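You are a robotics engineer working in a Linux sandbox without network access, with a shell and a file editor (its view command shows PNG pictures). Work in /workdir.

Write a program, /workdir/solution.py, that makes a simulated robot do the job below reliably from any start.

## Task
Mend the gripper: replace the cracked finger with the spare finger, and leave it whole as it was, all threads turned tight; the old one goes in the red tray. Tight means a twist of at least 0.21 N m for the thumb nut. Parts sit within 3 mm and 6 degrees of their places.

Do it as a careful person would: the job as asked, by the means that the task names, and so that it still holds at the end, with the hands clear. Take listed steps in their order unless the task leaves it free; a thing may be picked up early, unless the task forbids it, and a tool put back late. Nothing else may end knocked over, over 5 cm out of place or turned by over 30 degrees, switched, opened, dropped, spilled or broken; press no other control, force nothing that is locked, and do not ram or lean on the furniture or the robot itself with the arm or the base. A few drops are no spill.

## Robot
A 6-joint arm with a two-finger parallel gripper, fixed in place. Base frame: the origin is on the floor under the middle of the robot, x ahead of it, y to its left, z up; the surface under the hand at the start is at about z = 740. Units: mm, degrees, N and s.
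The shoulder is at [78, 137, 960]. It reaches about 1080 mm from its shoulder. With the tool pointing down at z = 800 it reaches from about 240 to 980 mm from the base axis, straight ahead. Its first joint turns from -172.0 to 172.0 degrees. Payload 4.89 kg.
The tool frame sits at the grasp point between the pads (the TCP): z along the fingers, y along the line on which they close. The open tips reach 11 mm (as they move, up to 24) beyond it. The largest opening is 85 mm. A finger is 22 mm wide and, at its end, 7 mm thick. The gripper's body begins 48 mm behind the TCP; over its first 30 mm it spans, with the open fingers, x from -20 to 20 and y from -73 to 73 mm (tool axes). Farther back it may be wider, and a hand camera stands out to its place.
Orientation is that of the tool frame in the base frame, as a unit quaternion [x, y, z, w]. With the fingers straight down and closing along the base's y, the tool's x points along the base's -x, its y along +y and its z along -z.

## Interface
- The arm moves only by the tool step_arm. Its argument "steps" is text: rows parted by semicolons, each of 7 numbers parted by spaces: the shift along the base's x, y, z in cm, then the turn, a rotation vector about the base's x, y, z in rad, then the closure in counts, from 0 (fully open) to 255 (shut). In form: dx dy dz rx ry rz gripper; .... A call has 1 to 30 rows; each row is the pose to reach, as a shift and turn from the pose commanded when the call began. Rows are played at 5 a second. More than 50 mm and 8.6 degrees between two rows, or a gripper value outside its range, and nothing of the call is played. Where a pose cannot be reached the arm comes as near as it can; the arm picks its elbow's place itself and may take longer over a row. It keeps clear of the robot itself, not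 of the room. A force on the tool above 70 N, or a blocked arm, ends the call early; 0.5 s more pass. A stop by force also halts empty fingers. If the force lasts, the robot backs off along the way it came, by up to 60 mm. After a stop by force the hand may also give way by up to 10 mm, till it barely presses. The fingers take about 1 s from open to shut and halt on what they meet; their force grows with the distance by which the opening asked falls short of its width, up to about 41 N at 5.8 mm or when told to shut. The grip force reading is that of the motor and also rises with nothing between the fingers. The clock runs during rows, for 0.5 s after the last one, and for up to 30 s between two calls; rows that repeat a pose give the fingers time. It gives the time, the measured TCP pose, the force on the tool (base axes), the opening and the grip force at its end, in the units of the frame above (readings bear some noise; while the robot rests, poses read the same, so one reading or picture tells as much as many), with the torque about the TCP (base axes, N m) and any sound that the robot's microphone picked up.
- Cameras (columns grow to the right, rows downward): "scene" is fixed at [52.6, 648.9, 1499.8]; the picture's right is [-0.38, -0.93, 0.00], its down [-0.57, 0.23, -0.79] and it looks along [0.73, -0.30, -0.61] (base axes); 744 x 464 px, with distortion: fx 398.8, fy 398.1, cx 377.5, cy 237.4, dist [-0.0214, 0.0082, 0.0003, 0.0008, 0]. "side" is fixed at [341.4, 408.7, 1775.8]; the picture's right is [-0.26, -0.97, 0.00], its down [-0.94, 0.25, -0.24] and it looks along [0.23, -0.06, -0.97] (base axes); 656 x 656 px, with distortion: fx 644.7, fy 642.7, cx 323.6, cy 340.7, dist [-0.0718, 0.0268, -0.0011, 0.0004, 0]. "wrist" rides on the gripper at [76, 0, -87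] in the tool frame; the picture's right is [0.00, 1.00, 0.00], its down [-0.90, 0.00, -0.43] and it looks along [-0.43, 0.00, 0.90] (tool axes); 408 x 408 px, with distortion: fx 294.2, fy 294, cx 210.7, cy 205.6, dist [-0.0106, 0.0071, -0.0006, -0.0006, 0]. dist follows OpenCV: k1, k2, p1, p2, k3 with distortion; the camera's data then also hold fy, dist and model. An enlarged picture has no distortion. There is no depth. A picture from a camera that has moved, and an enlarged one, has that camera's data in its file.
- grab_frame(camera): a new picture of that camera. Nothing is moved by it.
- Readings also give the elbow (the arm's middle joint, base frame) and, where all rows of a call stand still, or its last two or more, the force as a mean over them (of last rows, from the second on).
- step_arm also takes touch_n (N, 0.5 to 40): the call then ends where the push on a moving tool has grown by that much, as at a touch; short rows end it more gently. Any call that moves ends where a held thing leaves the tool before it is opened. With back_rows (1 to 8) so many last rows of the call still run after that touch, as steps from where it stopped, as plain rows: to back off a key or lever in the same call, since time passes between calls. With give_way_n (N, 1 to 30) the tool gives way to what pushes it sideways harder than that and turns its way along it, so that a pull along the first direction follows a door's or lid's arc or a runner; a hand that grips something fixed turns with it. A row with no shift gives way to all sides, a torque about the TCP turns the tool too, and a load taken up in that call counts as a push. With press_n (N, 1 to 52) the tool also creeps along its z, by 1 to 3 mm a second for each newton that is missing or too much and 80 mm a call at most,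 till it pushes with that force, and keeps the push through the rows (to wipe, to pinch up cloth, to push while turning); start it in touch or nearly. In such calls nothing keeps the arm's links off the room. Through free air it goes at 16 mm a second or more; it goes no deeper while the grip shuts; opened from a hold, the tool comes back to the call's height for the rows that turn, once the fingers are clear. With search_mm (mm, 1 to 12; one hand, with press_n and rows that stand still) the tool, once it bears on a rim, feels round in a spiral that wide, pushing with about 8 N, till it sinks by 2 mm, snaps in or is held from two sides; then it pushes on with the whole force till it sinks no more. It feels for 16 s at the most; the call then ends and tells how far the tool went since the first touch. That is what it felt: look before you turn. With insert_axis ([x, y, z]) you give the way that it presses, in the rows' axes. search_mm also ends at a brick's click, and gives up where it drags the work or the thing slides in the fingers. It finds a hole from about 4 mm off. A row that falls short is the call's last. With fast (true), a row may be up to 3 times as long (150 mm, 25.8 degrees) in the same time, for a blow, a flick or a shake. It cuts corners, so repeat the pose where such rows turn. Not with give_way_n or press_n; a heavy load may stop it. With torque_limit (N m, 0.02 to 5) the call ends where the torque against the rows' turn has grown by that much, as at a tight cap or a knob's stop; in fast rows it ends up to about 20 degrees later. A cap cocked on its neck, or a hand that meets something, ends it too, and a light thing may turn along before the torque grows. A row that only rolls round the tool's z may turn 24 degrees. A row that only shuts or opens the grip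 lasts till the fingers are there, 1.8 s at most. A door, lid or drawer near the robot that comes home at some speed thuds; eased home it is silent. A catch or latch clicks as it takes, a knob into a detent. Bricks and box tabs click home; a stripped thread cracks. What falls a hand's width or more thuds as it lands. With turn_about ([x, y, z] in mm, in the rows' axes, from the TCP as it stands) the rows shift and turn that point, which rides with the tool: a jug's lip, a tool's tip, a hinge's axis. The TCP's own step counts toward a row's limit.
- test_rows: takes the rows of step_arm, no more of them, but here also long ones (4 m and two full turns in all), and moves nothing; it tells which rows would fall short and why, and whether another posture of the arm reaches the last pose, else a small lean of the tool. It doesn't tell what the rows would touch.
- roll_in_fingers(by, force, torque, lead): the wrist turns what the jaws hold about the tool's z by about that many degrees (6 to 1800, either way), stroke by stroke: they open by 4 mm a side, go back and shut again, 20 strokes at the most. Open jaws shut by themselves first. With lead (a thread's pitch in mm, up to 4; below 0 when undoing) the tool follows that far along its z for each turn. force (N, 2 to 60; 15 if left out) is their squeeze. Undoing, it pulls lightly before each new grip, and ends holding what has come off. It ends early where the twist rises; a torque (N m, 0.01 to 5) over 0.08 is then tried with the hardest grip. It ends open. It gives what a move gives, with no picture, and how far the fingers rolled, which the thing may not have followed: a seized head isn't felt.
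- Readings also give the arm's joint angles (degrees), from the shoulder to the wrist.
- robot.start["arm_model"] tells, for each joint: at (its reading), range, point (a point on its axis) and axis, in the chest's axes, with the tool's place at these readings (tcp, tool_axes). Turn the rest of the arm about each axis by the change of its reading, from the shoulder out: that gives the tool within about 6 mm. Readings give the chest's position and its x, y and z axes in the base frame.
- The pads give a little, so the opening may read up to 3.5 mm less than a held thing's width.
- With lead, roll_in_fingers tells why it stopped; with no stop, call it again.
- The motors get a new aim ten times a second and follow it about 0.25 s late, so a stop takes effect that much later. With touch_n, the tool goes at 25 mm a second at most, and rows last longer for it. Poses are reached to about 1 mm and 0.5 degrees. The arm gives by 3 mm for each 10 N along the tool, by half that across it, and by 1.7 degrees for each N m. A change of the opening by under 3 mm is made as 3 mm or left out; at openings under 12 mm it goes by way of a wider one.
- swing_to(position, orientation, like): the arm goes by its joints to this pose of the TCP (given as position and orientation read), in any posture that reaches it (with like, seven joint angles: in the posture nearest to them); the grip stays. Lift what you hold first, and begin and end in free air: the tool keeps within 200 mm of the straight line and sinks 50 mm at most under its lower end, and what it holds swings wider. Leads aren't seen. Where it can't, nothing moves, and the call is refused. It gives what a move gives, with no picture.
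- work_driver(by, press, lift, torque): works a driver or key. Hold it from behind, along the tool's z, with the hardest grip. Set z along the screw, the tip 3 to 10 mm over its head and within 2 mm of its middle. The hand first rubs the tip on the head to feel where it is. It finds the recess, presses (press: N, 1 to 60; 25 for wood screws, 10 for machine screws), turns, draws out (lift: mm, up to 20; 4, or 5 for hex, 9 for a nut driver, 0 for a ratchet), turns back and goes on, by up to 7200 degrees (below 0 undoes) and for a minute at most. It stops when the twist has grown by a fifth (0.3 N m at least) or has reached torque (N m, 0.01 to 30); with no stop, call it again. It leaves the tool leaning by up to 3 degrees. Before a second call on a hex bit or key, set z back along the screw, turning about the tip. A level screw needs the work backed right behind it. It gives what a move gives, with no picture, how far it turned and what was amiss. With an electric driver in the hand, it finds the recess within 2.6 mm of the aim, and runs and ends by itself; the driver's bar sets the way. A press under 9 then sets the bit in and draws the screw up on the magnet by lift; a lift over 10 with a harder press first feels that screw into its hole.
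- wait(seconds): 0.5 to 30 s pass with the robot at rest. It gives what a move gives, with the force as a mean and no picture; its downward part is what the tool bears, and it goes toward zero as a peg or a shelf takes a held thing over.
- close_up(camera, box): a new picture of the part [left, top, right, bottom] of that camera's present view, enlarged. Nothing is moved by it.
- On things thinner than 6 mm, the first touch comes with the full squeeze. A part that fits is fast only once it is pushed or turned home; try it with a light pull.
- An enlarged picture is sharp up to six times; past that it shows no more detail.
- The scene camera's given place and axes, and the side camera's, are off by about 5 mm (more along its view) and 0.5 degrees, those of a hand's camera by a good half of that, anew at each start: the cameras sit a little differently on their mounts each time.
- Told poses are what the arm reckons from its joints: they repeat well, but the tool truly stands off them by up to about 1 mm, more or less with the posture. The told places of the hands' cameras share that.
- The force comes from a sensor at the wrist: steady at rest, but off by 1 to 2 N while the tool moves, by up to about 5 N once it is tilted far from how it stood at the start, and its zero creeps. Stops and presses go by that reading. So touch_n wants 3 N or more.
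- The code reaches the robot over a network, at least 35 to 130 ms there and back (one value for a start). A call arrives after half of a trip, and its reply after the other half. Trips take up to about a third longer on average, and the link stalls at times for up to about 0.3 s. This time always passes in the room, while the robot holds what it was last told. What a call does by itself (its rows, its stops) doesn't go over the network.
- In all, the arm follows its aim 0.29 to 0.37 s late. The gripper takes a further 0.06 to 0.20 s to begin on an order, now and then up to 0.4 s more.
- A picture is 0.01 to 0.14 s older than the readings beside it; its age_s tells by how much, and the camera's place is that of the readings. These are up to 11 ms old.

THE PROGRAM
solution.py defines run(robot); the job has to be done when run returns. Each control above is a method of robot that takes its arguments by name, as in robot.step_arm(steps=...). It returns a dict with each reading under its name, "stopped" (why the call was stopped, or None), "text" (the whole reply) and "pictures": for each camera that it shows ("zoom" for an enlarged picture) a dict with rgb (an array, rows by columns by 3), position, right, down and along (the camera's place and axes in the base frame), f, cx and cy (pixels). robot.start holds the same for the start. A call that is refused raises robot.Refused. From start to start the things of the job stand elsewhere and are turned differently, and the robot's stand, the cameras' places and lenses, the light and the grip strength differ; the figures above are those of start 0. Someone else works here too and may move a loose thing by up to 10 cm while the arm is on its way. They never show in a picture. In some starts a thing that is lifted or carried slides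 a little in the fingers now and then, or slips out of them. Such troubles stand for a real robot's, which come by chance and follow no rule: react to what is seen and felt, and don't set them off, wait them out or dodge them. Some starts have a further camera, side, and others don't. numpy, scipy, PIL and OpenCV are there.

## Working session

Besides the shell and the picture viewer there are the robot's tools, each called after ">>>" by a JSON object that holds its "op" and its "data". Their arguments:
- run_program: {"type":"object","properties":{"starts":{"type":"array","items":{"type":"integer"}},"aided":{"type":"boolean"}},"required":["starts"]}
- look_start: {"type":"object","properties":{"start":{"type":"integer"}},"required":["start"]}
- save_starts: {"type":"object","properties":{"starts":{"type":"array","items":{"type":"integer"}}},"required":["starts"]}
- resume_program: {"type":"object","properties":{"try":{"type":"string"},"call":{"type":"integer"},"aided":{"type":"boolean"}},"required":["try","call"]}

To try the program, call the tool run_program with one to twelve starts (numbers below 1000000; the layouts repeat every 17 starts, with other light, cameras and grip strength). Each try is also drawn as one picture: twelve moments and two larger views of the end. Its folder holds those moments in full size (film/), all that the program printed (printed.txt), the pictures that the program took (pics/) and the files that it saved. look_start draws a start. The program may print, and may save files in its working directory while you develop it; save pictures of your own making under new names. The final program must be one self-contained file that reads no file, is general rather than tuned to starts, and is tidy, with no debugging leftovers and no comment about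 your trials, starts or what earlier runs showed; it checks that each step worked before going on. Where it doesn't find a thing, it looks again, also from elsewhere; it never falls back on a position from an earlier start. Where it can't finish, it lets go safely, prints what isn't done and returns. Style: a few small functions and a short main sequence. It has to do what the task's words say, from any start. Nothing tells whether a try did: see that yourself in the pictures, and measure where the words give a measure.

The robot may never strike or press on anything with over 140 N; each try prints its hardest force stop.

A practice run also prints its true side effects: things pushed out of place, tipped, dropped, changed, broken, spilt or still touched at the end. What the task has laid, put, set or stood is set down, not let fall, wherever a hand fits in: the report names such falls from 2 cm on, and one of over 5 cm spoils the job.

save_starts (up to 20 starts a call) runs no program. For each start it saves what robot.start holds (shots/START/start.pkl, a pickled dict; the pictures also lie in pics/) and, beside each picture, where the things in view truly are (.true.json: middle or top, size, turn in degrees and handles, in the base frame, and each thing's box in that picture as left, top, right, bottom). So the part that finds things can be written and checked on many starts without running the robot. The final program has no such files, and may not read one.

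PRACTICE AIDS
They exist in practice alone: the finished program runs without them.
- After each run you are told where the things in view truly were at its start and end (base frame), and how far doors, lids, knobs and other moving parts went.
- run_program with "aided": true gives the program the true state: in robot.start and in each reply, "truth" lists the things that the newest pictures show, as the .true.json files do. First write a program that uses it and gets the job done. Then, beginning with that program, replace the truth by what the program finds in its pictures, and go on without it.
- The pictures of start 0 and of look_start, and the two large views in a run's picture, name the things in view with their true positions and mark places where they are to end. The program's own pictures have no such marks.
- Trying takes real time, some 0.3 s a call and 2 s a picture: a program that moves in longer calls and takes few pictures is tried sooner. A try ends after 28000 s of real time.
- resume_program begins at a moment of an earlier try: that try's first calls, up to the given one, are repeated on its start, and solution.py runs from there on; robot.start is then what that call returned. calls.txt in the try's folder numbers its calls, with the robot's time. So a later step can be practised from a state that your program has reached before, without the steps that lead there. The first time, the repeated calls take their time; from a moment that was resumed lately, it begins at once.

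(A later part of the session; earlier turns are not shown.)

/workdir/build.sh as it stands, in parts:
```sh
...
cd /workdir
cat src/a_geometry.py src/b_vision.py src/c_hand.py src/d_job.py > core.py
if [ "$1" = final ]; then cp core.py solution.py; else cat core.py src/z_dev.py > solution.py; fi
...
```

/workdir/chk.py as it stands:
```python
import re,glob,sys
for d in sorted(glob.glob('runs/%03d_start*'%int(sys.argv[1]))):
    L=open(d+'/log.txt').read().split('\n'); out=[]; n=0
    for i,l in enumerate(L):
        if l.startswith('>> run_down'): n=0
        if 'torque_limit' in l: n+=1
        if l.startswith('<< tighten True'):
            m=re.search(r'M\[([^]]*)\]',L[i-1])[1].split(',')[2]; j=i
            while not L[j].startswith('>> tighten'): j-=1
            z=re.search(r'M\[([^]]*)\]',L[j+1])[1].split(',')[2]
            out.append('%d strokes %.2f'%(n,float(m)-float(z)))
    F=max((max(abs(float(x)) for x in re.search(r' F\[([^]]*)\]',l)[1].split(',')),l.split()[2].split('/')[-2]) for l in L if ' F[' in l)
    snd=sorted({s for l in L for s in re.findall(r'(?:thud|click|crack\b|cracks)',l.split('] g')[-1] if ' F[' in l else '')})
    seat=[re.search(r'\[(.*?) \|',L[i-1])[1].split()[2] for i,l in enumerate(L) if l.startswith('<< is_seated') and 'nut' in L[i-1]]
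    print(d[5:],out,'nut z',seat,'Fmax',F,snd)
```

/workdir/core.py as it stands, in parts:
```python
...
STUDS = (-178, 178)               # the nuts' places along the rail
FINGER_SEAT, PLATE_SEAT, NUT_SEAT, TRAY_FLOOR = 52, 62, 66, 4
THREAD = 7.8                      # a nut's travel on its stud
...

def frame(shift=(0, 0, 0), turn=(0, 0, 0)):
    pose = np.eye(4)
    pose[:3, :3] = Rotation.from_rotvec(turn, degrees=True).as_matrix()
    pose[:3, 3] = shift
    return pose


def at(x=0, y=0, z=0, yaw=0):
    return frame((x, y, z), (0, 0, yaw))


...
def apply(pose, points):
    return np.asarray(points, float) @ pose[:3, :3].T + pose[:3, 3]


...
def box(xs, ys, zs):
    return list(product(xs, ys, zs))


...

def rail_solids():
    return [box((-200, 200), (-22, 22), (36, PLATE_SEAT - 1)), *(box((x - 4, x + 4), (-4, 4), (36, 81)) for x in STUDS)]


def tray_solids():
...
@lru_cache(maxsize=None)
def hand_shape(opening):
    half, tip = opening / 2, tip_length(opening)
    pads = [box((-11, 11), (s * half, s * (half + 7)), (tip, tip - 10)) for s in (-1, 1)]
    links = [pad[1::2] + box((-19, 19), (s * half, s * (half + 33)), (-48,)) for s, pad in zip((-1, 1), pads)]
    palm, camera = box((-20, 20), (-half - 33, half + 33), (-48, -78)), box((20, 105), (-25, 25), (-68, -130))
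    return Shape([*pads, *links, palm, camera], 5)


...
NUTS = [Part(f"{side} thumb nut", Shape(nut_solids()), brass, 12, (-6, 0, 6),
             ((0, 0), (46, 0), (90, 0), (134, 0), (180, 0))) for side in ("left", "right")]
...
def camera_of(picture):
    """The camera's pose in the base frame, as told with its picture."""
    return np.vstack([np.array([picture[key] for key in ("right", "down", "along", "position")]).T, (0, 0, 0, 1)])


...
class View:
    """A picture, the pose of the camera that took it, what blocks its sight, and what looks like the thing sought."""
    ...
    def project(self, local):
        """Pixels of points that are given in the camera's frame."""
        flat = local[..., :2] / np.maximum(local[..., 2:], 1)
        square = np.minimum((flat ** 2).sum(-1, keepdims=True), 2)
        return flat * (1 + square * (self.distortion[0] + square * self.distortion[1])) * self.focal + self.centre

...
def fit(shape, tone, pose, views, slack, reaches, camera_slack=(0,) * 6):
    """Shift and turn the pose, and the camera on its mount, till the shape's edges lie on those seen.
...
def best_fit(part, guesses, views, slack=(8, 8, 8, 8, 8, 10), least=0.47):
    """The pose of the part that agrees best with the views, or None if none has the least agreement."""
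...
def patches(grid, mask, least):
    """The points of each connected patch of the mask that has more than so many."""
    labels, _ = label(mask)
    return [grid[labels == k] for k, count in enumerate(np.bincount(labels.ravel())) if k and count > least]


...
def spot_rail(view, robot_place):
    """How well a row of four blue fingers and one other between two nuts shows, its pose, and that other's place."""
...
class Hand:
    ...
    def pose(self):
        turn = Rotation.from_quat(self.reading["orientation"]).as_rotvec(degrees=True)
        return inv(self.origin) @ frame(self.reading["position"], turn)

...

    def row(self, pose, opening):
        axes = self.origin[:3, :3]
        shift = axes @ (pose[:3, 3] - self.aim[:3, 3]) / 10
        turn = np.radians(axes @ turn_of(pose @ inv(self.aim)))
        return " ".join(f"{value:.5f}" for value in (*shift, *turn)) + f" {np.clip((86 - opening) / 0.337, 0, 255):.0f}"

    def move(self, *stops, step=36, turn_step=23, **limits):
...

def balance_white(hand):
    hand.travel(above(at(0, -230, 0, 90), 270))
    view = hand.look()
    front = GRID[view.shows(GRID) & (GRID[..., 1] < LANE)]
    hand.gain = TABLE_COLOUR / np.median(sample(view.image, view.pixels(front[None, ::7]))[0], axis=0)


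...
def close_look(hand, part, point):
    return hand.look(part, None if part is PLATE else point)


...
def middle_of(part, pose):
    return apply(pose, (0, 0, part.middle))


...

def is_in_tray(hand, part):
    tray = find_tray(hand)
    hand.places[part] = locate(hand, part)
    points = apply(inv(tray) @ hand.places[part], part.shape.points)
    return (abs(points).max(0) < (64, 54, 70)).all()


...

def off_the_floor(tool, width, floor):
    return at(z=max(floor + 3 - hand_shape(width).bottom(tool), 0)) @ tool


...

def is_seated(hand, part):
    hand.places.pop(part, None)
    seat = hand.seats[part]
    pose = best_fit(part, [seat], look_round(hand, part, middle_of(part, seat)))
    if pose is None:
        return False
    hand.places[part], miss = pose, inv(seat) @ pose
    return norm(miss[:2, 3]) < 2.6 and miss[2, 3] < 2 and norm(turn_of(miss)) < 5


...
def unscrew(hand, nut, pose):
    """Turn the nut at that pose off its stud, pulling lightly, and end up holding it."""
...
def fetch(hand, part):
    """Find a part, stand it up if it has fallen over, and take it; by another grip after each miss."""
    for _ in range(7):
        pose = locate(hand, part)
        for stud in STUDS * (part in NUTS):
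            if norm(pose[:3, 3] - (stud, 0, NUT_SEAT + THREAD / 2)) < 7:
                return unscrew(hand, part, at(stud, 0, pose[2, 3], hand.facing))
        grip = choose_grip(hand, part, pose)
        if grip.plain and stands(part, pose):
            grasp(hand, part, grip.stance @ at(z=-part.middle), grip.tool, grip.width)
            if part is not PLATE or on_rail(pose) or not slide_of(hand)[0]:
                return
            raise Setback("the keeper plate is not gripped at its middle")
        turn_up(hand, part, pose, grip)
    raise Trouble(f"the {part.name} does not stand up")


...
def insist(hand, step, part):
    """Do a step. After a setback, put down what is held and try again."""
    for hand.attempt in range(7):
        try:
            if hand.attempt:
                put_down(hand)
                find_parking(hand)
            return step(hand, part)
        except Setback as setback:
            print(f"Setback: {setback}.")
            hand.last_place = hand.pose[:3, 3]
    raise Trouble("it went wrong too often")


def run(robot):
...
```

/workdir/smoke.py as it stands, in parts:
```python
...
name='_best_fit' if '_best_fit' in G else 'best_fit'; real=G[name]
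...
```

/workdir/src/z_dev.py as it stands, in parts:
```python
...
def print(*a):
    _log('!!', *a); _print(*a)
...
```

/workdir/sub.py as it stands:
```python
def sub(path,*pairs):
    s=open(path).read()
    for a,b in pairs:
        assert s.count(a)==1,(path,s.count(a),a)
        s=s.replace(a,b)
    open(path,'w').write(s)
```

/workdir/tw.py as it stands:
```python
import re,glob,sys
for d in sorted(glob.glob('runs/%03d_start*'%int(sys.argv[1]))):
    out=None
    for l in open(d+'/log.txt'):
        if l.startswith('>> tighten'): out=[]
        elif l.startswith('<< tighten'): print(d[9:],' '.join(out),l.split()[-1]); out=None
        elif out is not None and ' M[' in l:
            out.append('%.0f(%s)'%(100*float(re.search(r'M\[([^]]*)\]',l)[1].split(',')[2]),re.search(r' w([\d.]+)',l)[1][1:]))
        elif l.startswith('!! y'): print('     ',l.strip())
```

```bash
cd /workdir && python chk.py 42 && python tw.py 42; grep -n -B8 -A3 '!! Setback' runs/042_start213/log.txt | cut -c1-230
```

```text
042_start212 ['19 strokes 0.46', '19 strokes 0.56'] nut z ['65.77', '65.59'] Fmax (10.2, 'unscrew') []
042_start213 ['19 strokes 0.56', '19 strokes 0.45'] nut z ['65.84', '65.92'] Fmax (11.0, 'unscrew') []
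042_start214 ['19 strokes 0.42', '19 strokes 0.56'] nut z ['65.77', '65.99'] Fmax (9.9, 'unscrew') []
042_start215 ['19 strokes 0.43', '19 strokes 0.41'] nut z ['65.79', '66.08'] Fmax (9.1, 'unscrew') []
042_start216 ['19 strokes 0.51', '19 strokes 0.46'] nut z ['66.04', '65.99'] Fmax (8.5, 'unscrew') []
042_start217 ['19 strokes 0.47', '19 strokes 0.38'] nut z ['66.05', '66.02'] Fmax (9.6, 'unscrew') []
042_start218 ['19 strokes 0.51', '19 strokes 0.45'] nut z ['65.73', '65.59'] Fmax (9.4, 'unscrew') []
042_start219 ['19 strokes 0.50', '19 strokes 0.50'] nut z ['65.92', '65.80'] Fmax (10.8, 'unscrew') []
042_start220 ['19 strokes 0.52', '19 strokes 0.47'] nut z ['65.94', '65.53'] Fmax (12.0, 'unscrew') []
042_start221 ['19 strokes 0.51', '19 strokes 0.39'] nut z ['65.64', '65.81'] Fmax (9.7, 'unscrew') []
042_start222 ['19 strokes 0.40', '19 strokes 0.68'] nut z ['66.11', '66.19'] Fmax (9.7, 'unscrew') []
042_start223 ['19 strokes 0.54', '19 strokes 0.44'] nut z ['65.98', '65.83'] Fmax (9.8, 'unscrew') []
start212 2(9.7) 5(0.1) 21(0.1) 20(0.1) 13(9.6) 2(9.1) -6(8.8) 10(8.0) 29(7.5) 35(7.5) 46(7.5) 48(8.0) True
start212 0(0.0) 5(0.1) 20(0.1) 14(9.6) 9(9.6) 1(9.1) -11(8.5) 18(8.0) 27(7.5) 36(7.5) 40(8.0) 56(8.0) True
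start213 3(0.0) 4(9.9) 15(9.9) 17(9.7) 7(9.7) -2(8.8) -13(8.3) 20(7.6) 25(7.6) 27(7.6) 38(7.6) 48(8.1) 59(8.1) True
start213 -1(0.0) 4(8.1) 12(8.1) 18(8.1) 27(8.1) 41(8.1) 44(8.1) True
start214 5(0.0) 9(0.0) 25(0.0) 31(0.0) 17(9.5) 11(9.5) 0(8.8) -9(8.4) 30(7.6) 37(7.6) 42(7.6) 47(8.0) True
start214 6(0.0) 10(9.5) 15(9.5) 13(9.5) 7(9.3) -1(8.4) 10(8.0) 26(7.6) 33(7.6) 41(7.6) 41(8.0) 59(8.0) 62(8.0) True
start215 0(9.7) 3(0.1) 18(0.1) 16(0.1) 14(9.4) 3(9.1) -4(8.8) -10(8.2) 25(7.5) 28(7.5) 40(7.5) 43(8.2) True
start215 0(9.7) 1(0.1) 13(0.1) 20(0.1) 14(9.4) 3(9.1) -7(8.8) -9(8.2) 25(7.5) 38(7.5) 41(7.5) True
start216 -1(0.0) 3(9.9) 19(9.9) 18(9.9) 14(9.7) 8(9.7) 1(8.8) -9(8.3) 27(7.6) 29(7.6) 41(7.6) 50(8.1) True
start216 0(0.0) 4(9.9) 23(9.9) 25(9.9) 22(9.9) 13(9.7) 3(9.2) -2(8.8) 0(8.1) 35(7.6) 46(7.6) 46(8.1) True
start217 -1(9.6) 1(0.0) 19(0.0) 24(0.0) 25(9.5) 14(9.5) -1(8.8) -7(8.4) 26(7.6) 30(7.6) 41(7.6) 46(7.6) True
start217 0(0.0) 4(0.0) 21(0.0) 29(0.0) 16(9.5) 12(9.3) 5(8.8) -11(8.4) 28(7.6) 39(7.6) 38(7.6) True
start218 0(9.7) 2(9.9) 13(9.9) 19(9.9) 10(9.6) 2(9.3) -6(8.7) -12(8.1) 19(7.5) 27(7.5) 36(7.5) 45(8.1) 51(8.1) True
start218 1(9.7) 2(9.9) 12(9.9) 15(9.9) 12(9.6) -6(9.3) -1(8.7) 1(8.1) 21(7.5) 28(7.5) 41(7.5) 46(8.1) True
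start219 0(0.0) 1(0.0) 14(0.0) 21(0.0) 13(9.5) 7(9.2) -4(8.8) -5(8.0) 23(7.5) 33(7.5) 40(7.5) 50(8.0) True
start219 -1(0.0) -3(0.0) 14(0.0) 22(0.0) 20(9.5) 7(9.5) 0(9.2) -12(8.5) 24(8.0) 35(7.5) 36(7.5) 49(8.0) True
start220 -1(9.7) -2(0.1) 12(0.1) 12(9.4) 6(9.4) -4(9.1) -7(8.5) 12(8.2) 23(7.5) 27(7.5) 32(7.5) 39(7.5) 51(8.2) True
start220 0(9.7) 0(0.1) 16(0.1) 20(0.1) 3(9.4) 4(9.1) -4(8.8) -2(8.2) 22(7.5) 31(7.5) 41(7.5) 47(8.2) True
start221 1(9.9) 2(9.7) 15(9.7) 11(9.1) -3(8.5) 17(7.9) 22(7.9) 29(7.6) 35(7.6) 50(7.6) 52(7.9) True
start221 1(9.9) 4(0.0) 14(0.0) 24(9.7) 16(9.7) 12(9.1) 3(8.8) -5(7.9) 29(7.6) 39(7.6) 40(7.6) True
start222 -1(0.0) -3(0.0) 18(0.0) 25(0.0) 22(0.0) 16(9.6) 6(9.6) 1(9.2) -11(8.4) 22(8.0) 36(7.6) 39(8.0) True
start222 2(0.0) -1(7.6) 22(7.6) 26(7.6) 35(7.6) 31(8.0) 48(8.0) 70(8.0) True
start223 -2(9.6) -1(0.0) 11(0.0) 13(9.6) 3(9.6) -4(8.9) -13(8.5) 17(7.8) 22(7.8) 30(7.8) 33(7.8) 44(8.1) 52(8.1) True
start223 -2(9.6) 0(0.0) 17(0.0) 11(0.0) 9(9.6) -2(9.2) -7(8.9) 6(8.1) 25(7.8) 35(7.8) 42(7.8) True
423-307 t827 fetch/grasp/move r1  [110.02 -166.24 96.50 | yaw -179.33 zx 0.16 zy 0.00] F[0.0, 0.4, 0.9] M[-0.06, 0.01, 0.03] w43.9 g0  
424-308 t829 grasp/travel/move r6  [109.92 -166.24 150.00 | yaw 179.62 zx 0.16 zy -0.32] F[-0.3, 0.7, 0.7] M[-0.1, -0.03, 0.0] w43.9 g0  
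425-309 t830 grasp/align/move r2  [109.02 -167.24 150.10 | yaw 179.06 zx -0.32 zy 0.33] F[-0.4, 0.8, 0.0] M[-0.1, -0.05, -0.01] w43.9 g0  
426-310 t831 grasp/align/move r2  [110.02 -166.44 150.30 | yaw 179.22 zx 0.16 zy 0.16] F[-0.9, 0.8, -0.4] M[-0.11, -0.11, 0.01] w43.9 g0  
427-311 t837 fetch/grasp/move r22 {'touch_n': 8} [109.82 -166.34 26.40 | yaw 179.22 zx 0.16 zy 0.32] F[-0.3, -0.1, 0.9] M[0.01, -0.04, 0.02] w43.9 g0  
428-312 t839 fetch/grasp/move r2  [109.92 -165.84 26.50 | yaw 179.22 zx 0.24 zy -0.08] F[-0.5, 0.0, 0.7] M[-0.01, -0.07, 0.0] w27.6 g39  
429-<< grasp [0.00 -0.00 26.27 | yaw 0.00 zx -0.00 zy 0.00]
430-313 t846 insert/carry/move r21  [178.37 -63.61 94.60 | yaw -179.97 zx 0.24 zy -0.24] F[-0.3, 0.9, 0.6] M[-0.14, -0.06, 0.01] w19.1 g0 STOP stopped in row 15: the held thing left the tool; the commanded pose is now the measured
431:!! Setback: the right thumb nut did not get to its place.
432->> find_parking [] real 944
433-314 t847 find_parking/survey/move r1  [178.27 -63.61 94.40 | yaw -179.97 zx 0.24 zy -0.24] F[-0.4, 0.8, 0.6] M[-0.12, -0.08, -0.01] w84.4 g0  
434-315 t852 look_round/travel/move r22  [-18.48 -177.40 249.40 | yaw 31.36 zx -0.37 zy -0.19] F[0.2, 0.8, 1.3] M[-0.1, 0.01, 0.03] w84.4 g0  
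--
465-337 t903 turn_up/grasp/move r1  [224.68 -81.59 150.10 | yaw 179.86 zx 0.16 zy -0.00] F[-0.5, 0.0, 0.3] M[0.02, -0.08, 0.02] w42.3 g0  
466-338 t905 grasp/travel/move r5  [222.78 -80.19 149.90 | yaw 179.86 zx 0.16 zy -0.00] F[-0.8, 0.5, 1.0] M[-0.06, -0.14, 0.03] w42.3 g0  
467-339 t906 grasp/align/move r2  [222.98 -79.29 150.10 | yaw 179.86 zx 0.16 zy -0.00] F[-1.0, 0.6, 1.2] M[-0.08, -0.16, 0.02] w42.3 g0  
468-340 t907 grasp/align/move r2  [221.88 -80.09 150.10 | yaw -179.57 zx -0.40 zy -0.08] F[-0.4, 0.3, 0.3] M[-0.04, -0.07, 0.02] w42.3 g0  
469-341 t913 turn_up/grasp/move r22 {'touch_n': 8} [221.98 -79.79 27.20 | yaw -179.57 zx -0.40 zy -0.08] F[-0.2, 0.5, 1.4] M[-0.07, -0.05, 0.03] w42.3 g0  
470-342 t914 turn_up/grasp/move r2  [222.08 -79.69 26.10 | yaw -179.57 zx -0.40 zy -0.08] F[-0.1, 0.5, 1.2] M[-0.06, -0.02, 0.03] w29.7 g42  
471-<< grasp [-0.03 0.01 8.26 | yaw -88.17 zx -0.17 zy 0.03]
472-343 t920 turn_up/carry/move r19  [98.30 -119.45 54.70 | yaw -179.65 zx -0.65 zy -0.00] F[-0.6, 0.6, 1.2] M[-0.06, -0.09, -0.01] w19.1 g0 STOP stopped in row 12: the held thing left the tool; the commanded pose is now the measu
473:!! Setback: the right thumb nut did not get to its place.
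474->> find_parking [] real 1021
475-344 t922 find_parking/survey/move r1  [98.10 -119.35 54.50 | yaw -179.65 zx -0.49 zy -0.00] F[-0.2, 0.1, 1.4] M[0.0, -0.04, 0.0] w84.9 g0  
476-345 t927 look_round/travel/move r23  [-32.97 -185.71 249.10 | yaw 31.36 zx -0.11 zy -0.20] F[-0.6, 0.3, 0.1] M[-0.02, -0.09, -0.01] w84.9 g0  
--
506-367 t981 fetch/grasp/move r1  [142.97 -73.13 149.20 | yaw -179.81 zx 0.32 zy 0.00] F[-0.5, 0.1, 1.1] M[-0.02, -0.07, 0.01] w42.8 g0  
507-368 t984 grasp/travel/move r12  [142.07 -71.93 149.70 | yaw 117.68 zx 0.06 zy 0.25] F[-0.3, 0.5, 1.3] M[-0.05, -0.04, 0.01] w42.8 g0  
508-369 t985 grasp/align/move r2  [142.17 -71.83 149.80 | yaw 117.68 zx 0.17 zy 0.75] F[-0.6, 0.5, 1.5] M[-0.05, -0.09, 0.02] w42.8 g0  
509-370 t986 grasp/align/move r2  [142.17 -71.93 149.70 | yaw 118.15 zx 0.06 zy 0.25] F[-0.6, 0.6, 1.3] M[-0.08, -0.07, 0.01] w42.8 g0  
510-371 t992 fetch/grasp/move r22 {'touch_n': 8} [142.17 -72.63 26.70 | yaw 118.15 zx 0.06 zy 0.25] F[-0.7, 0.3, 1.1] M[-0.03, -0.1, 0.04] w42.8 g0  
511-372 t993 fetch/grasp/move r2  [142.07 -72.73 26.40 | yaw 118.16 zx 0.03 zy 0.36] F[-0.5, 0.2, 0.9] M[-0.01, -0.07, 0.04] w28.8 g36  
512-<< grasp [-0.02 -0.02 26.41 | yaw 0.00 zx 0.00 zy 0.00]
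513-373 t997 insert/carry/move r14  [147.17 -62.43 112.60 | yaw 126.75 zx 0.07 zy 0.14] F[-0.4, 0.7, 0.9] M[-0.11, -0.06, 0.01] w18.4 g0 STOP stopped in row 7: the held thing left the tool; the commanded pose is now the measured o
514:!! Setback: the right thumb nut did not get to its place.
515->> find_parking [] real 1093
516-374 t998 find_parking/survey/move r1  [147.07 -62.33 112.70 | yaw 126.86 zx 0.07 zy 0.14] F[-0.6, 1.1, 0.6] M[-0.16, -0.1, 0.0] w84.4 g0  
517-375 t1004 look_round/travel/move r23  [-59.57 -199.82 270.30 | yaw 0.19 zx 0.16 zy -0.16] F[0.1, 0.7, 0.4] M[-0.07, 0.0, 0.0] w84.4 g0  
```

```bash
cd /workdir && grep -n -B10 -A3 '!! Setback' runs/042_start218/log.txt | cut -c1-230; grep -n '^>>\|^<<' runs/042_start218/log.txt | cut -c1-200 | sed -n 20,90p
```

```text
162-<< tray_place [-258.89 42.05 4.00 | yaw -169.98 zx 0.00 zy 0.00]
163->> grasp ['cracked finger', '[65.00 0.00 52.00 | yaw 180.00 zx 0.00 zy 0.00]', '[65.00 0.00 90.00 | yaw -0.00 zx 0.00 zy 0.00]', ''] real 501
164-126 t421 fetch/grasp/move r1  [-169.49 -0.48 270.00 | yaw 179.90 zx -0.08 zy 0.08] F[0.2, 0.3, -0.5] M[-0.03, 0.03, 0.01] w26.7 g0  
165-127 t425 grasp/travel/move r17  [65.81 -0.73 150.00 | yaw 179.90 zx -0.08 zy 0.08] F[0.4, 0.3, 0.1] M[-0.02, 0.05, 0.0] w26.7 g0  
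166-128 t426 grasp/align/move r2  [64.62 0.67 149.80 | yaw 179.90 zx -0.08 zy 0.08] F[0.3, 0.0, 0.1] M[-0.01, 0.03, 0.01] w26.7 g0  
167-129 t427 grasp/align/move r2  [64.71 -0.53 149.80 | yaw -179.53 zx -0.24 zy -0.41] F[-0.1, 0.4, 0.3] M[-0.03, -0.05, 0.02] w26.7 g0  
168-130 t430 fetch/grasp/move r11 {'touch_n': 8} [64.71 -0.23 90.10 | yaw -179.61 zx -0.24 zy -0.41] F[0.0, -0.3, 0.3] M[0.05, -0.01, 0.03] w26.7 g0  
169-131 t432 fetch/grasp/move r2  [64.71 -0.23 90.30 | yaw -179.61 zx -0.24 zy -0.41] F[-0.2, -0.3, 0.6] M[0.06, -0.02, 0.03] w13.9 g38  
170-<< grasp [0.00 0.00 38.00 | yaw -0.00 zx 0.00 zy 0.00]
171-132 t441 insert/carry/move r30  [8.60 -70.32 101.40 | yaw -178.07 zx 0.08 zy -0.08] F[-0.5, 0.4, -0.3] M[-0.03, -0.09, 0.02] w3.5 g0 STOP stopped in row 13: the held thing left the tool; the commanded pose is now the measured 
172:!! Setback: the cracked finger did not get to its place.
173->> find_parking [] real 538
174-133 t443 find_parking/survey/move r1  [8.70 -70.32 101.40 | yaw -178.07 zx 0.24 zy -0.08] F[-0.4, -0.2, -0.2] M[0.03, -0.07, 0.01] w84.1 g0  
175-134 t448 look_round/travel/move r22  [-47.53 -177.01 249.40 | yaw 31.83 zx -0.11 zy -0.20] F[0.3, -0.4, 0.0] M[0.09, 0.04, 0.0] w84.1 g0  
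130:<< take_off None
131:>> take_off ['keeper plate'] real 451
132:>> grasp ['keeper plate', '[0.00 0.00 62.00 | yaw 180.00 zx 0.00 zy 0.00]', '[0.00 0.00 86.16 | yaw -0.00 zx 0.00 zy 0.00]', ''] real 452
139:<< grasp [0.00 -0.00 24.16 | yaw 0.00 zx 0.00 zy -0.00]
141:>> lower ['[0.00 -260.00 0.00 | yaw 180.00 zx 0.00 zy 0.00]', ''] real 476
145:<< lower 6.94270306855627
147:<< take_off None
148:>> discard ['cracked finger'] real 483
149:>> is_in_tray ['cracked finger'] real 483
150:>> find_tray [] real 483
159:<< find_tray [-258.89 42.05 0.00 | yaw 70.02 zx 0.00 zy 0.00]
160:<< is_in_tray False
161:>> tray_place ['[-258.89 42.05 0.00 | yaw 70.02 zx 0.00 zy 0.00]'] real 498
162:<< tray_place [-258.89 42.05 4.00 | yaw -169.98 zx 0.00 zy 0.00]
163:>> grasp ['cracked finger', '[65.00 0.00 52.00 | yaw 180.00 zx 0.00 zy 0.00]', '[65.00 0.00 90.00 | yaw -0.00 zx 0.00 zy 0.00]', ''] real 501
170:<< grasp [0.00 0.00 38.00 | yaw -0.00 zx 0.00 zy 0.00]
173:>> find_parking [] real 538
182:<< find_parking None
184:>> discard ['cracked finger'] real 551
185:>> is_in_tray ['cracked finger'] real 551
186:>> find_tray [] real 551
195:<< find_tray [-258.05 41.79 0.00 | yaw 70.14 zx 0.00 zy 0.00]
196:>> search ['cracked finger', ''] real 565
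229:<< search [46.33 -93.41 13.01 | yaw 31.21 zx 30.93 zy -57.89]
231:<< is_in_tray False
232:>> tray_place ['[-257.13 42.87 0.00 | yaw 70.25 zx 0.00 zy 0.00]'] real 683
233:<< tray_place [-257.13 42.87 4.00 | yaw -169.75 zx 0.00 zy 0.00]
238:>> search ['cracked finger', ''] real 698
254:<< search [46.28 -93.32 13.16 | yaw 31.34 zx 31.02 zy -57.74]
256:>> turn_up ['cracked finger', '[46.28 -93.32 13.16 | yaw 31.34 zx 31.02 zy -57.74]', 'plain True w34 [63.06 -120.85 27.28 | yaw 121.36 zx 15.08 zy -25.27]'] real 763
257:>> grasp ['cracked finger', '[46.28 -93.32 13.16 | yaw 31.34 zx 31.02 zy -57.74]', '[63.06 -120.85 27.28 | yaw -58.64 zx -15.08 zy 25.27]', ''] real 763
264:<< grasp [-20.86 0.00 28.35 | yaw 89.95 zx -67.98 zy -0.00]
267:>> lower ['[-21.75 -170.00 1.81 | yaw 90.14 zx 7.98 zy -0.00]', ''] real 800
271:<< lower 0.3500981771641847
273:<< turn_up None
274:>> search ['cracked finger', ''] real 806
291:<< search [-20.56 -170.16 -0.21 | yaw 89.52 zx -0.04 zy -0.00]
293:>> grasp ['cracked finger', '[-20.56 -170.16 -0.21 | yaw 89.52 zx -0.04 zy -0.00]', '[-20.59 -170.16 37.79 | yaw -90.48 zx 0.04 zy 0.00]', ''] real 858
300:<< grasp [-0.00 -0.00 38.00 | yaw -0.00 zx -0.00 zy 0.00]
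303:>> slide_of [] real 895
306:<< slide_of [-0.    0.    3.45]
307:>> lower ['[-257.13 42.87 4.00 | yaw -169.75 zx 0.00 zy 0.00]', ''] real 896
311:<< lower -0.04627135366708757
313:>> is_in_tray ['cracked finger'] real 903
314:>> find_tray [] real 903
323:<< find_tray [-258.21 41.76 0.00 | yaw 69.90 zx 0.00 zy 0.00]
328:<< is_in_tray True
329:<< discard None
330:>> put_on ['spare finger'] real 920
335:>> grasp ['spare finger', '[296.32 55.52 3.86 | yaw -173.35 zx -0.08 zy 0.00]', '[296.27 55.52 41.86 | yaw 6.65 zx 0.08 zy -0.00]', ''] real 925
342:<< grasp [0.00 0.00 38.00 | yaw -0.00 zx -0.00 zy -0.00]
345:>> slide_of [] real 955
348:<< slide_of [-0.  0.  0.]
349:>> lower ['[65.00 0.00 52.00 | yaw 180.00 zx 0.00 zy 0.00]', ''] real 958
353:<< lower -0.5
355:>> is_seated ['spare finger'] real 968
364:<< is_seated True
365:<< put_on None
366:>> refit ['keeper plate'] real 979
367:>> is_seated ['finger no. 1'] real 979
376:<< is_seated True
377:>> is_seated ['finger no. 2'] real 991
386:<< is_seated True
387:>> is_seated ['finger no. 3'] real 1004
396:<< is_seated True
397:>> is_seated ['finger no. 5'] real 1015
406:<< is_seated True
407:>> is_seated ['spare finger'] real 1024
416:<< is_seated True
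417:>> put_on ['keeper plate'] real 1036
422:>> grasp ['keeper plate', '[0.34 -259.82 -0.20 | yaw 179.89 zx 0.00 zy 0.00]', '[0.34 -259.82 23.96 | yaw -0.11 zx 0.00 zy 0.00]', ''] real 1041
```

```bash
cd /workdir && cat sub.py && mkdir -p old/v42 && cp src/*.py old/v42/ && cat > ed14.py <<'EOF'
from sub import sub
sub('src/a_geometry.py',
 ('''def frame(shift=(0, 0, 0), turn=(0, 0, 0)):
''', '''def frame(shift=(0, 0, 0), turn=(0, 0, 0)):
    """The pose with that place and that rotation vector."""
'''),
 ('''def rail_solids():
    return [box((-200, 200), (-22, 22), (36, PLATE_SEAT - 1)), *(box((x - 4, x + 4), (-4, 4), (36, 81)) for x in STUDS)]
''', '''def rail_solids():
    studs = [box((x - 4, x + 4), (-4, 4), (36, 81)) for x in STUDS]
    return [box((-200, 200), (-22, 22), (36, PLATE_SEAT - 1))] + studs
'''),
 ('''def hand_shape(opening):
''', '''def hand_shape(opening):
    """The robot's own gripper and wrist camera, in the tool's frame."""
'''),
)
sub('src/c_hand.py',
 ('''    def row(self, pose, opening):
        axes = self.origin[:3, :3]
''', '''    def row(self, pose, opening):
        """The row for step_arm that leads from the present aim to that pose and opening."""
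        axes = self.origin[:3, :3]
'''),
 ('''        return " ".join(f"{value:.5f}" for value in (*shift, *turn)) + f" {np.clip((86 - opening) / 0.337, 0, 255):.0f}"
''', '''        closure = np.clip((86 - opening) / 0.337, 0, 255)
        return " ".join(f"{value:.5f}" for value in (*shift, *turn)) + f" {closure:.0f}"
'''),
)
sub('src/d_job.py',
 ('''def balance_white(hand):
''', '''def balance_white(hand):
    """Take the wrist camera's colour cast from the table in front of the rail."""
'''),
 ('''def is_in_tray(hand, part):
''', '''def is_in_tray(hand, part):
    """Look anew at the red tray and at the part, and tell whether it lies within the walls."""
'''),
 ('''def is_seated(hand, part):
''', '''def is_seated(hand, part):
    """Look at the part's seat from three sides, and tell whether the part sits in it."""
'''),
 ('''def off_the_floor(tool, width, floor):
''', '''def off_the_floor(tool, width, floor):
    """The tool's pose, raised as far as the hand needs to stay clear of that level."""
'''),
 ('''        for stud in STUDS * (part in NUTS):
            if norm(pose[:3, 3] - (stud, 0, NUT_SEAT + THREAD / 2)) < 7:
                return unscrew(hand, part, at(stud, 0, pose[2, 3], hand.facing))
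''', '''        stud = min(STUDS, key=lambda x: abs(x - pose[0, 3]))
        if part in NUTS and norm(pose[:3, 3] - (stud, 0, NUT_SEAT + THREAD / 2)) < 7:
            return unscrew(hand, part, at(stud, 0, pose[2, 3], hand.facing))
'''),
 ('''    for hand.attempt in range(7):
        try:
            if hand.attempt:
''', '''    for attempt in range(7):
        hand.attempt = attempt
        try:
            if attempt:
'''),
)
EOF
python ed14.py && ./build.sh && cat smoke.py | head -30 && OMP_NUM_THREADS=1 python smoke.py | tail -5; awk 'length>120{print FILENAME": "FNR": "length}' core.py; python -m pyflakes core.py 2>&1 | head; python --version
```

```text
def sub(path,*pairs):
    s=open(path).read()
    for a,b in pairs:
        assert s.count(a)==1,(path,s.count(a),a)
        s=s.replace(a,b)
    open(path,'w').write(s)
1278 solution.py
"""Run solution.py against a kinematic stand-in that hands back recorded pictures; fits are faked after calibration."""
import pickle,runpy,os,sys,numpy as np,tempfile
from scipy.spatial.transform import Rotation as Ro
C=pickle.load(open('/workdir/runs/012_start3/calls.pkl','rb')); os.chdir(tempfile.mkdtemp())
G={'__name__':'s'}; exec(compile(open('/workdir/solution.py').read(),'solution.py','exec'),G)
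class R:
    start=C[0]; Refused=KeyError
    def __init__(s): s.n=0; s.r=dict(C[0]); s.k=0
    def step_arm(s,steps,**k):
        rows=np.array([x.split() for x in steps.split(';')],float); assert len(rows)<=30
        d=np.diff(np.vstack([np.zeros(7),rows]),axis=0); assert np.linalg.norm(d[:,:3],axis=1).max()<=5
        l=rows[-1]; w=86-.337*l[6]; s.k+=1
        if l[6]>125 and l[6]!=getattr(s,'g',0) or (l[6]>125 and getattr(s,'c',0)): pass
        s.r=dict(s.r,position=list(np.add(s.r['position'],l[:3]*10)),orientation=list((Ro.from_rotvec(l[3:6])*Ro.from_quat(s.r['orientation'])).as_quat()),stopped=None,text='')
        h=G['_H'][0] if '_H' in G else None
        fr=sys._getframe(1); names=set()
        while fr: names.add(fr.f_code.co_name); fr=fr.f_back
        if w<getattr(s,'w',90)-15 and names&{'grasp','unscrew','run_down','tighten'} and w<40: s.c=1
        elif w>getattr(s,'w',90)+1: s.c=0
        s.w=w; s.r['gripper_width']=w+10*getattr(s,'c',0)
        if 'touch_n' in k and 'lower' in names: s.r['position'][2]+=8; s.r['stopped']='touch'
        if 'torque_limit' in k: s.r['stopped']='torque'
        s.r['moment']=[0,0,0.5 if ('torque_limit' in k or ('tighten' in names and len(rows)==2 and s.c)) else 0]
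        return s.r
    def pic(s,kind):
        who={f.name for f in __import__('traceback').extract_stack()}
        while s.n<24:
            s.n+=1
            if C[s.n][0]==kind: return C[s.n][1]
        return C[23 if kind=='grab_frame' else 17][1]
Setback: the cracked finger does not go into its place.
Setback: the cracked finger does not go into its place.
Setback: the cracked finger does not go into its place.
Stopped: it went wrong too often. Not done: discard the cracked finger, put on the spare finger, refit the keeper plate, screw on the left thumb nut, screw on the right thumb nut.
calls 503 sim 0.0 real 180
core.py: 377: 121
core.py: 455: 122
core.py: 956: 121
core.py: 979: 121
python3.13: No module named pyflakes
Python 3.13.15
```

```bash
cd /workdir && for n in 377 455 956 979; do sed -n "$((n-2)),$((n+1))p" core.py; echo --; done; sed -n 30,70p smoke.py; python - <<'EOF'
import ast,re
s=open('/workdir/core.py').read(); t=ast.parse(s)
names=[n.id for n in ast.walk(t) if isinstance(n,ast.Name) and isinstance(n.ctx,ast.Load)]+[n.attr for n in ast.walk(t) if isinstance(n,ast.Attribute) and isinstance(n.ctx,ast.Load)]
for n in ast.walk(t):
    if isinstance(n,(ast.Import,ast.ImportFrom)):
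        for a in n.names:
            if (a.asname or a.name) not in names: print('unused import',a.name)
    if isinstance(n,(ast.FunctionDef,ast.ClassDef)) and n.name not in names and not n.name.startswith('__'): print('unused def',n.name)
    if isinstance(n,ast.FunctionDef):
        loads={m.id for m in ast.walk(n) if isinstance(m,ast.Name) and isinstance(m.ctx,ast.Load)}
        for a in n.args.args:
            if a.arg not in loads: print('unused arg',n.name,a.arg)
        for m in ast.walk(n):
            if isinstance(m,ast.Name) and isinstance(m.ctx,ast.Store) and m.id not in loads and m.id!='_': print('unused local',n.name,m.id)
for n in t.body:
    if isinstance(n,ast.Assign):
        for m in ast.walk(n):
            if isinstance(m,ast.Name) and isinstance(m.ctx,ast.Store) and m.id not in names: print('unused const',m.id)
print(sorted(((n.end_lineno-n.lineno+1,n.name) for n in ast.walk(t) if isinstance(n,ast.FunctionDef)),reverse=True)[:10])
EOF
```

```text
        moved, mount = poses(change)
        return np.concatenate([((view.project(apply(inv(view.camera @ mount) @ moved, points[good])) - found[good])
                                * normals[good]).sum(1) for view, (points, found, normals, good) in zip(views, matches)])

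--
    def share(tone, places, half):
        patches = np.array([box((x - half, x, x + half), (-5, 0, 5), (level,)) for x in places])
        points = np.einsum("nij,mj->nmi", np.array(poses)[:, :3], np.c_[patches.reshape(-1, 3), np.ones(9 * len(places))])
        return (view.tone(tone, view.pixels(points)) * view.shows(points)).reshape(len(poses), -1, 9).mean(2)
--

def turn_up(hand, part, pose, grip):
    """Bring a fallen or hemmed-in part to a free place; with a plain grip, turn it by up to a quarter toward upright."""
    def laid(turn):
--
    slides = [at(z=z) for z in range(0, max(part.middle, 12) + 1, 3)] + [at(-7), at(7)]
    guesses = [tool @ slide @ hand.held for slide in slides]
    pose = best_fit(part, guesses, [close_look(hand, part, middle_of(part, guesses[0]))], (2.5, 0.6, 2.5, 0.5, 0.5, 0.5))
    if pose is None:
--
        return C[23 if kind=='grab_frame' else 17][1]
    def grab_frame(s,**k): return s.pic('grab_frame')
    def close_up(s,**k): return s.pic('close_up')
    def wait(s,**k): return s.r
    def swing_to(s,position,orientation,like): s.r=dict(s.r,position=position,orientation=orientation); return s.r
name='_best_fit' if '_best_fit' in G else 'best_fit'; real=G[name]
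def fake(part,guesses,views,*a,**k): real(part,guesses[:1],views,*a,**k); return guesses[0]
G[name]=fake; G['View'].agreement=lambda *a:1
G['clumps']=lambda part,views,place,real=G['clumps']: real(part,views,place)[:0]+([] if part is G['CRACKED'] and part in G['_H'][0].places and G['_H'][0].places[part][2,3]>40 else [G['at'](*place[:2],14)])
def survey(hand,part,place,real=G['survey']): v=real(hand,part,place); hand.places[G['RED_TRAY']]=G['at'](-230,0,0,20); return v
G['survey']=survey
if len(sys.argv)>1: exec(sys.argv[1],G)
G['run'](R())
if os.path.exists('log.txt'): os.system("grep -c . log.txt; grep -A30 Traceback log.txt | tail -8; grep '^>> [tdps]' log.txt | cut -c1-40 | tr '\\n' ';'")
unused arg blue g
unused def run
[(29, 'fit'), (24, 'spot_rail'), (21, 'look'), (20, 'move'), (20, 'find_rail'), (18, 'grips'), (18, '__init__'), (17, 'turn_up'), (17, 'carry'), (16, 'run')]
```

```bash
cd /workdir && cat > ed15.py <<'EOF'
from sub import sub
sub('src/b_vision.py',
 ('''        return np.concatenate([((view.project(apply(inv(view.camera @ mount) @ moved, points[good])) - found[good])
                                * normals[good]).sum(1) for view, (points, found, normals, good) in zip(views, matches)])
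''', '''        across = []
        for view, (points, found, normals, good) in zip(views, matches):
            pixels = view.project(apply(inv(view.camera @ mount) @ moved, points[good]))
            across.append(((pixels - found[good]) * normals[good]).sum(1))
        return np.concatenate(across)
'''),
 ('''        patches = np.array([box((x - half, x, x + half), (-5, 0, 5), (level,)) for x in places])
        points = np.einsum("nij,mj->nmi", np.array(poses)[:, :3], np.c_[patches.reshape(-1, 3), np.ones(9 * len(places))])
''', '''        spots = np.vstack([box((x - half, x, x + half), (-5, 0, 5), (level,)) for x in places])
        points = np.einsum("nij,mj->nmi", np.array(poses)[:, :3], np.c_[spots, np.ones(len(spots))])
'''),
)
sub('src/d_job.py',
 ('''    """Bring a fallen or hemmed-in part to a free place; with a plain grip, turn it by up to a quarter toward upright."""
''', '''    """Bring a fallen or hemmed-in part to a free place; with a plain grip, turn it up to 90 degrees toward upright."""
'''),
 ('''    pose = best_fit(part, guesses, [close_look(hand, part, middle_of(part, guesses[0]))], (2.5, 0.6, 2.5, 0.5, 0.5, 0.5))
''', '''    view = close_look(hand, part, middle_of(part, guesses[0]))
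    pose = best_fit(part, guesses, [view], (2.5, 0.6, 2.5, 0.5, 0.5, 0.5))
'''),
)
EOF
python ed15.py && ./build.sh && awk 'length>120{print FILENAME": "FNR": "length}' core.py; OMP_NUM_THREADS=1 python - <<'EOF'
import pickle,numpy as np,importlib.util,subprocess
subprocess.run('cat old/v42/a_geometry.py old/v42/b_vision.py old/v42/c_hand.py old/v42/d_job.py > /tmp/core_old.py',shell=True)
def load(p,n):
    s=importlib.util.spec_from_file_location(n,p); m=importlib.util.module_from_spec(s); s.loader.exec_module(m); return m
A,B=load('/tmp/core_old.py','a'),load('/workdir/core.py','b')
st=pickle.load(open('/workdir/shots/5003/start.pkl','rb'))
for M in (A,B):
    p=st['pictures']['scene']; v=M.View(p,np.linalg.inv(M.at(z=740))@M.camera_of(p))
    sc,pose,slot=M.spot_rail(v,np.array([78,137,220.]))
    r,_=M.fit(M.BOTH_NUTS,M.brass,pose@M.at(z=66),[v],(6,6,0,0,0,1),(7,5,3,2))
    print(sc,slot,r[:3,3])
EOF
```

```text
1282 solution.py
4.9774237 65 [752.54577964 400.54887748  66.        ]
4.9774237 65 [752.54577964 400.54887748  66.        ]
```

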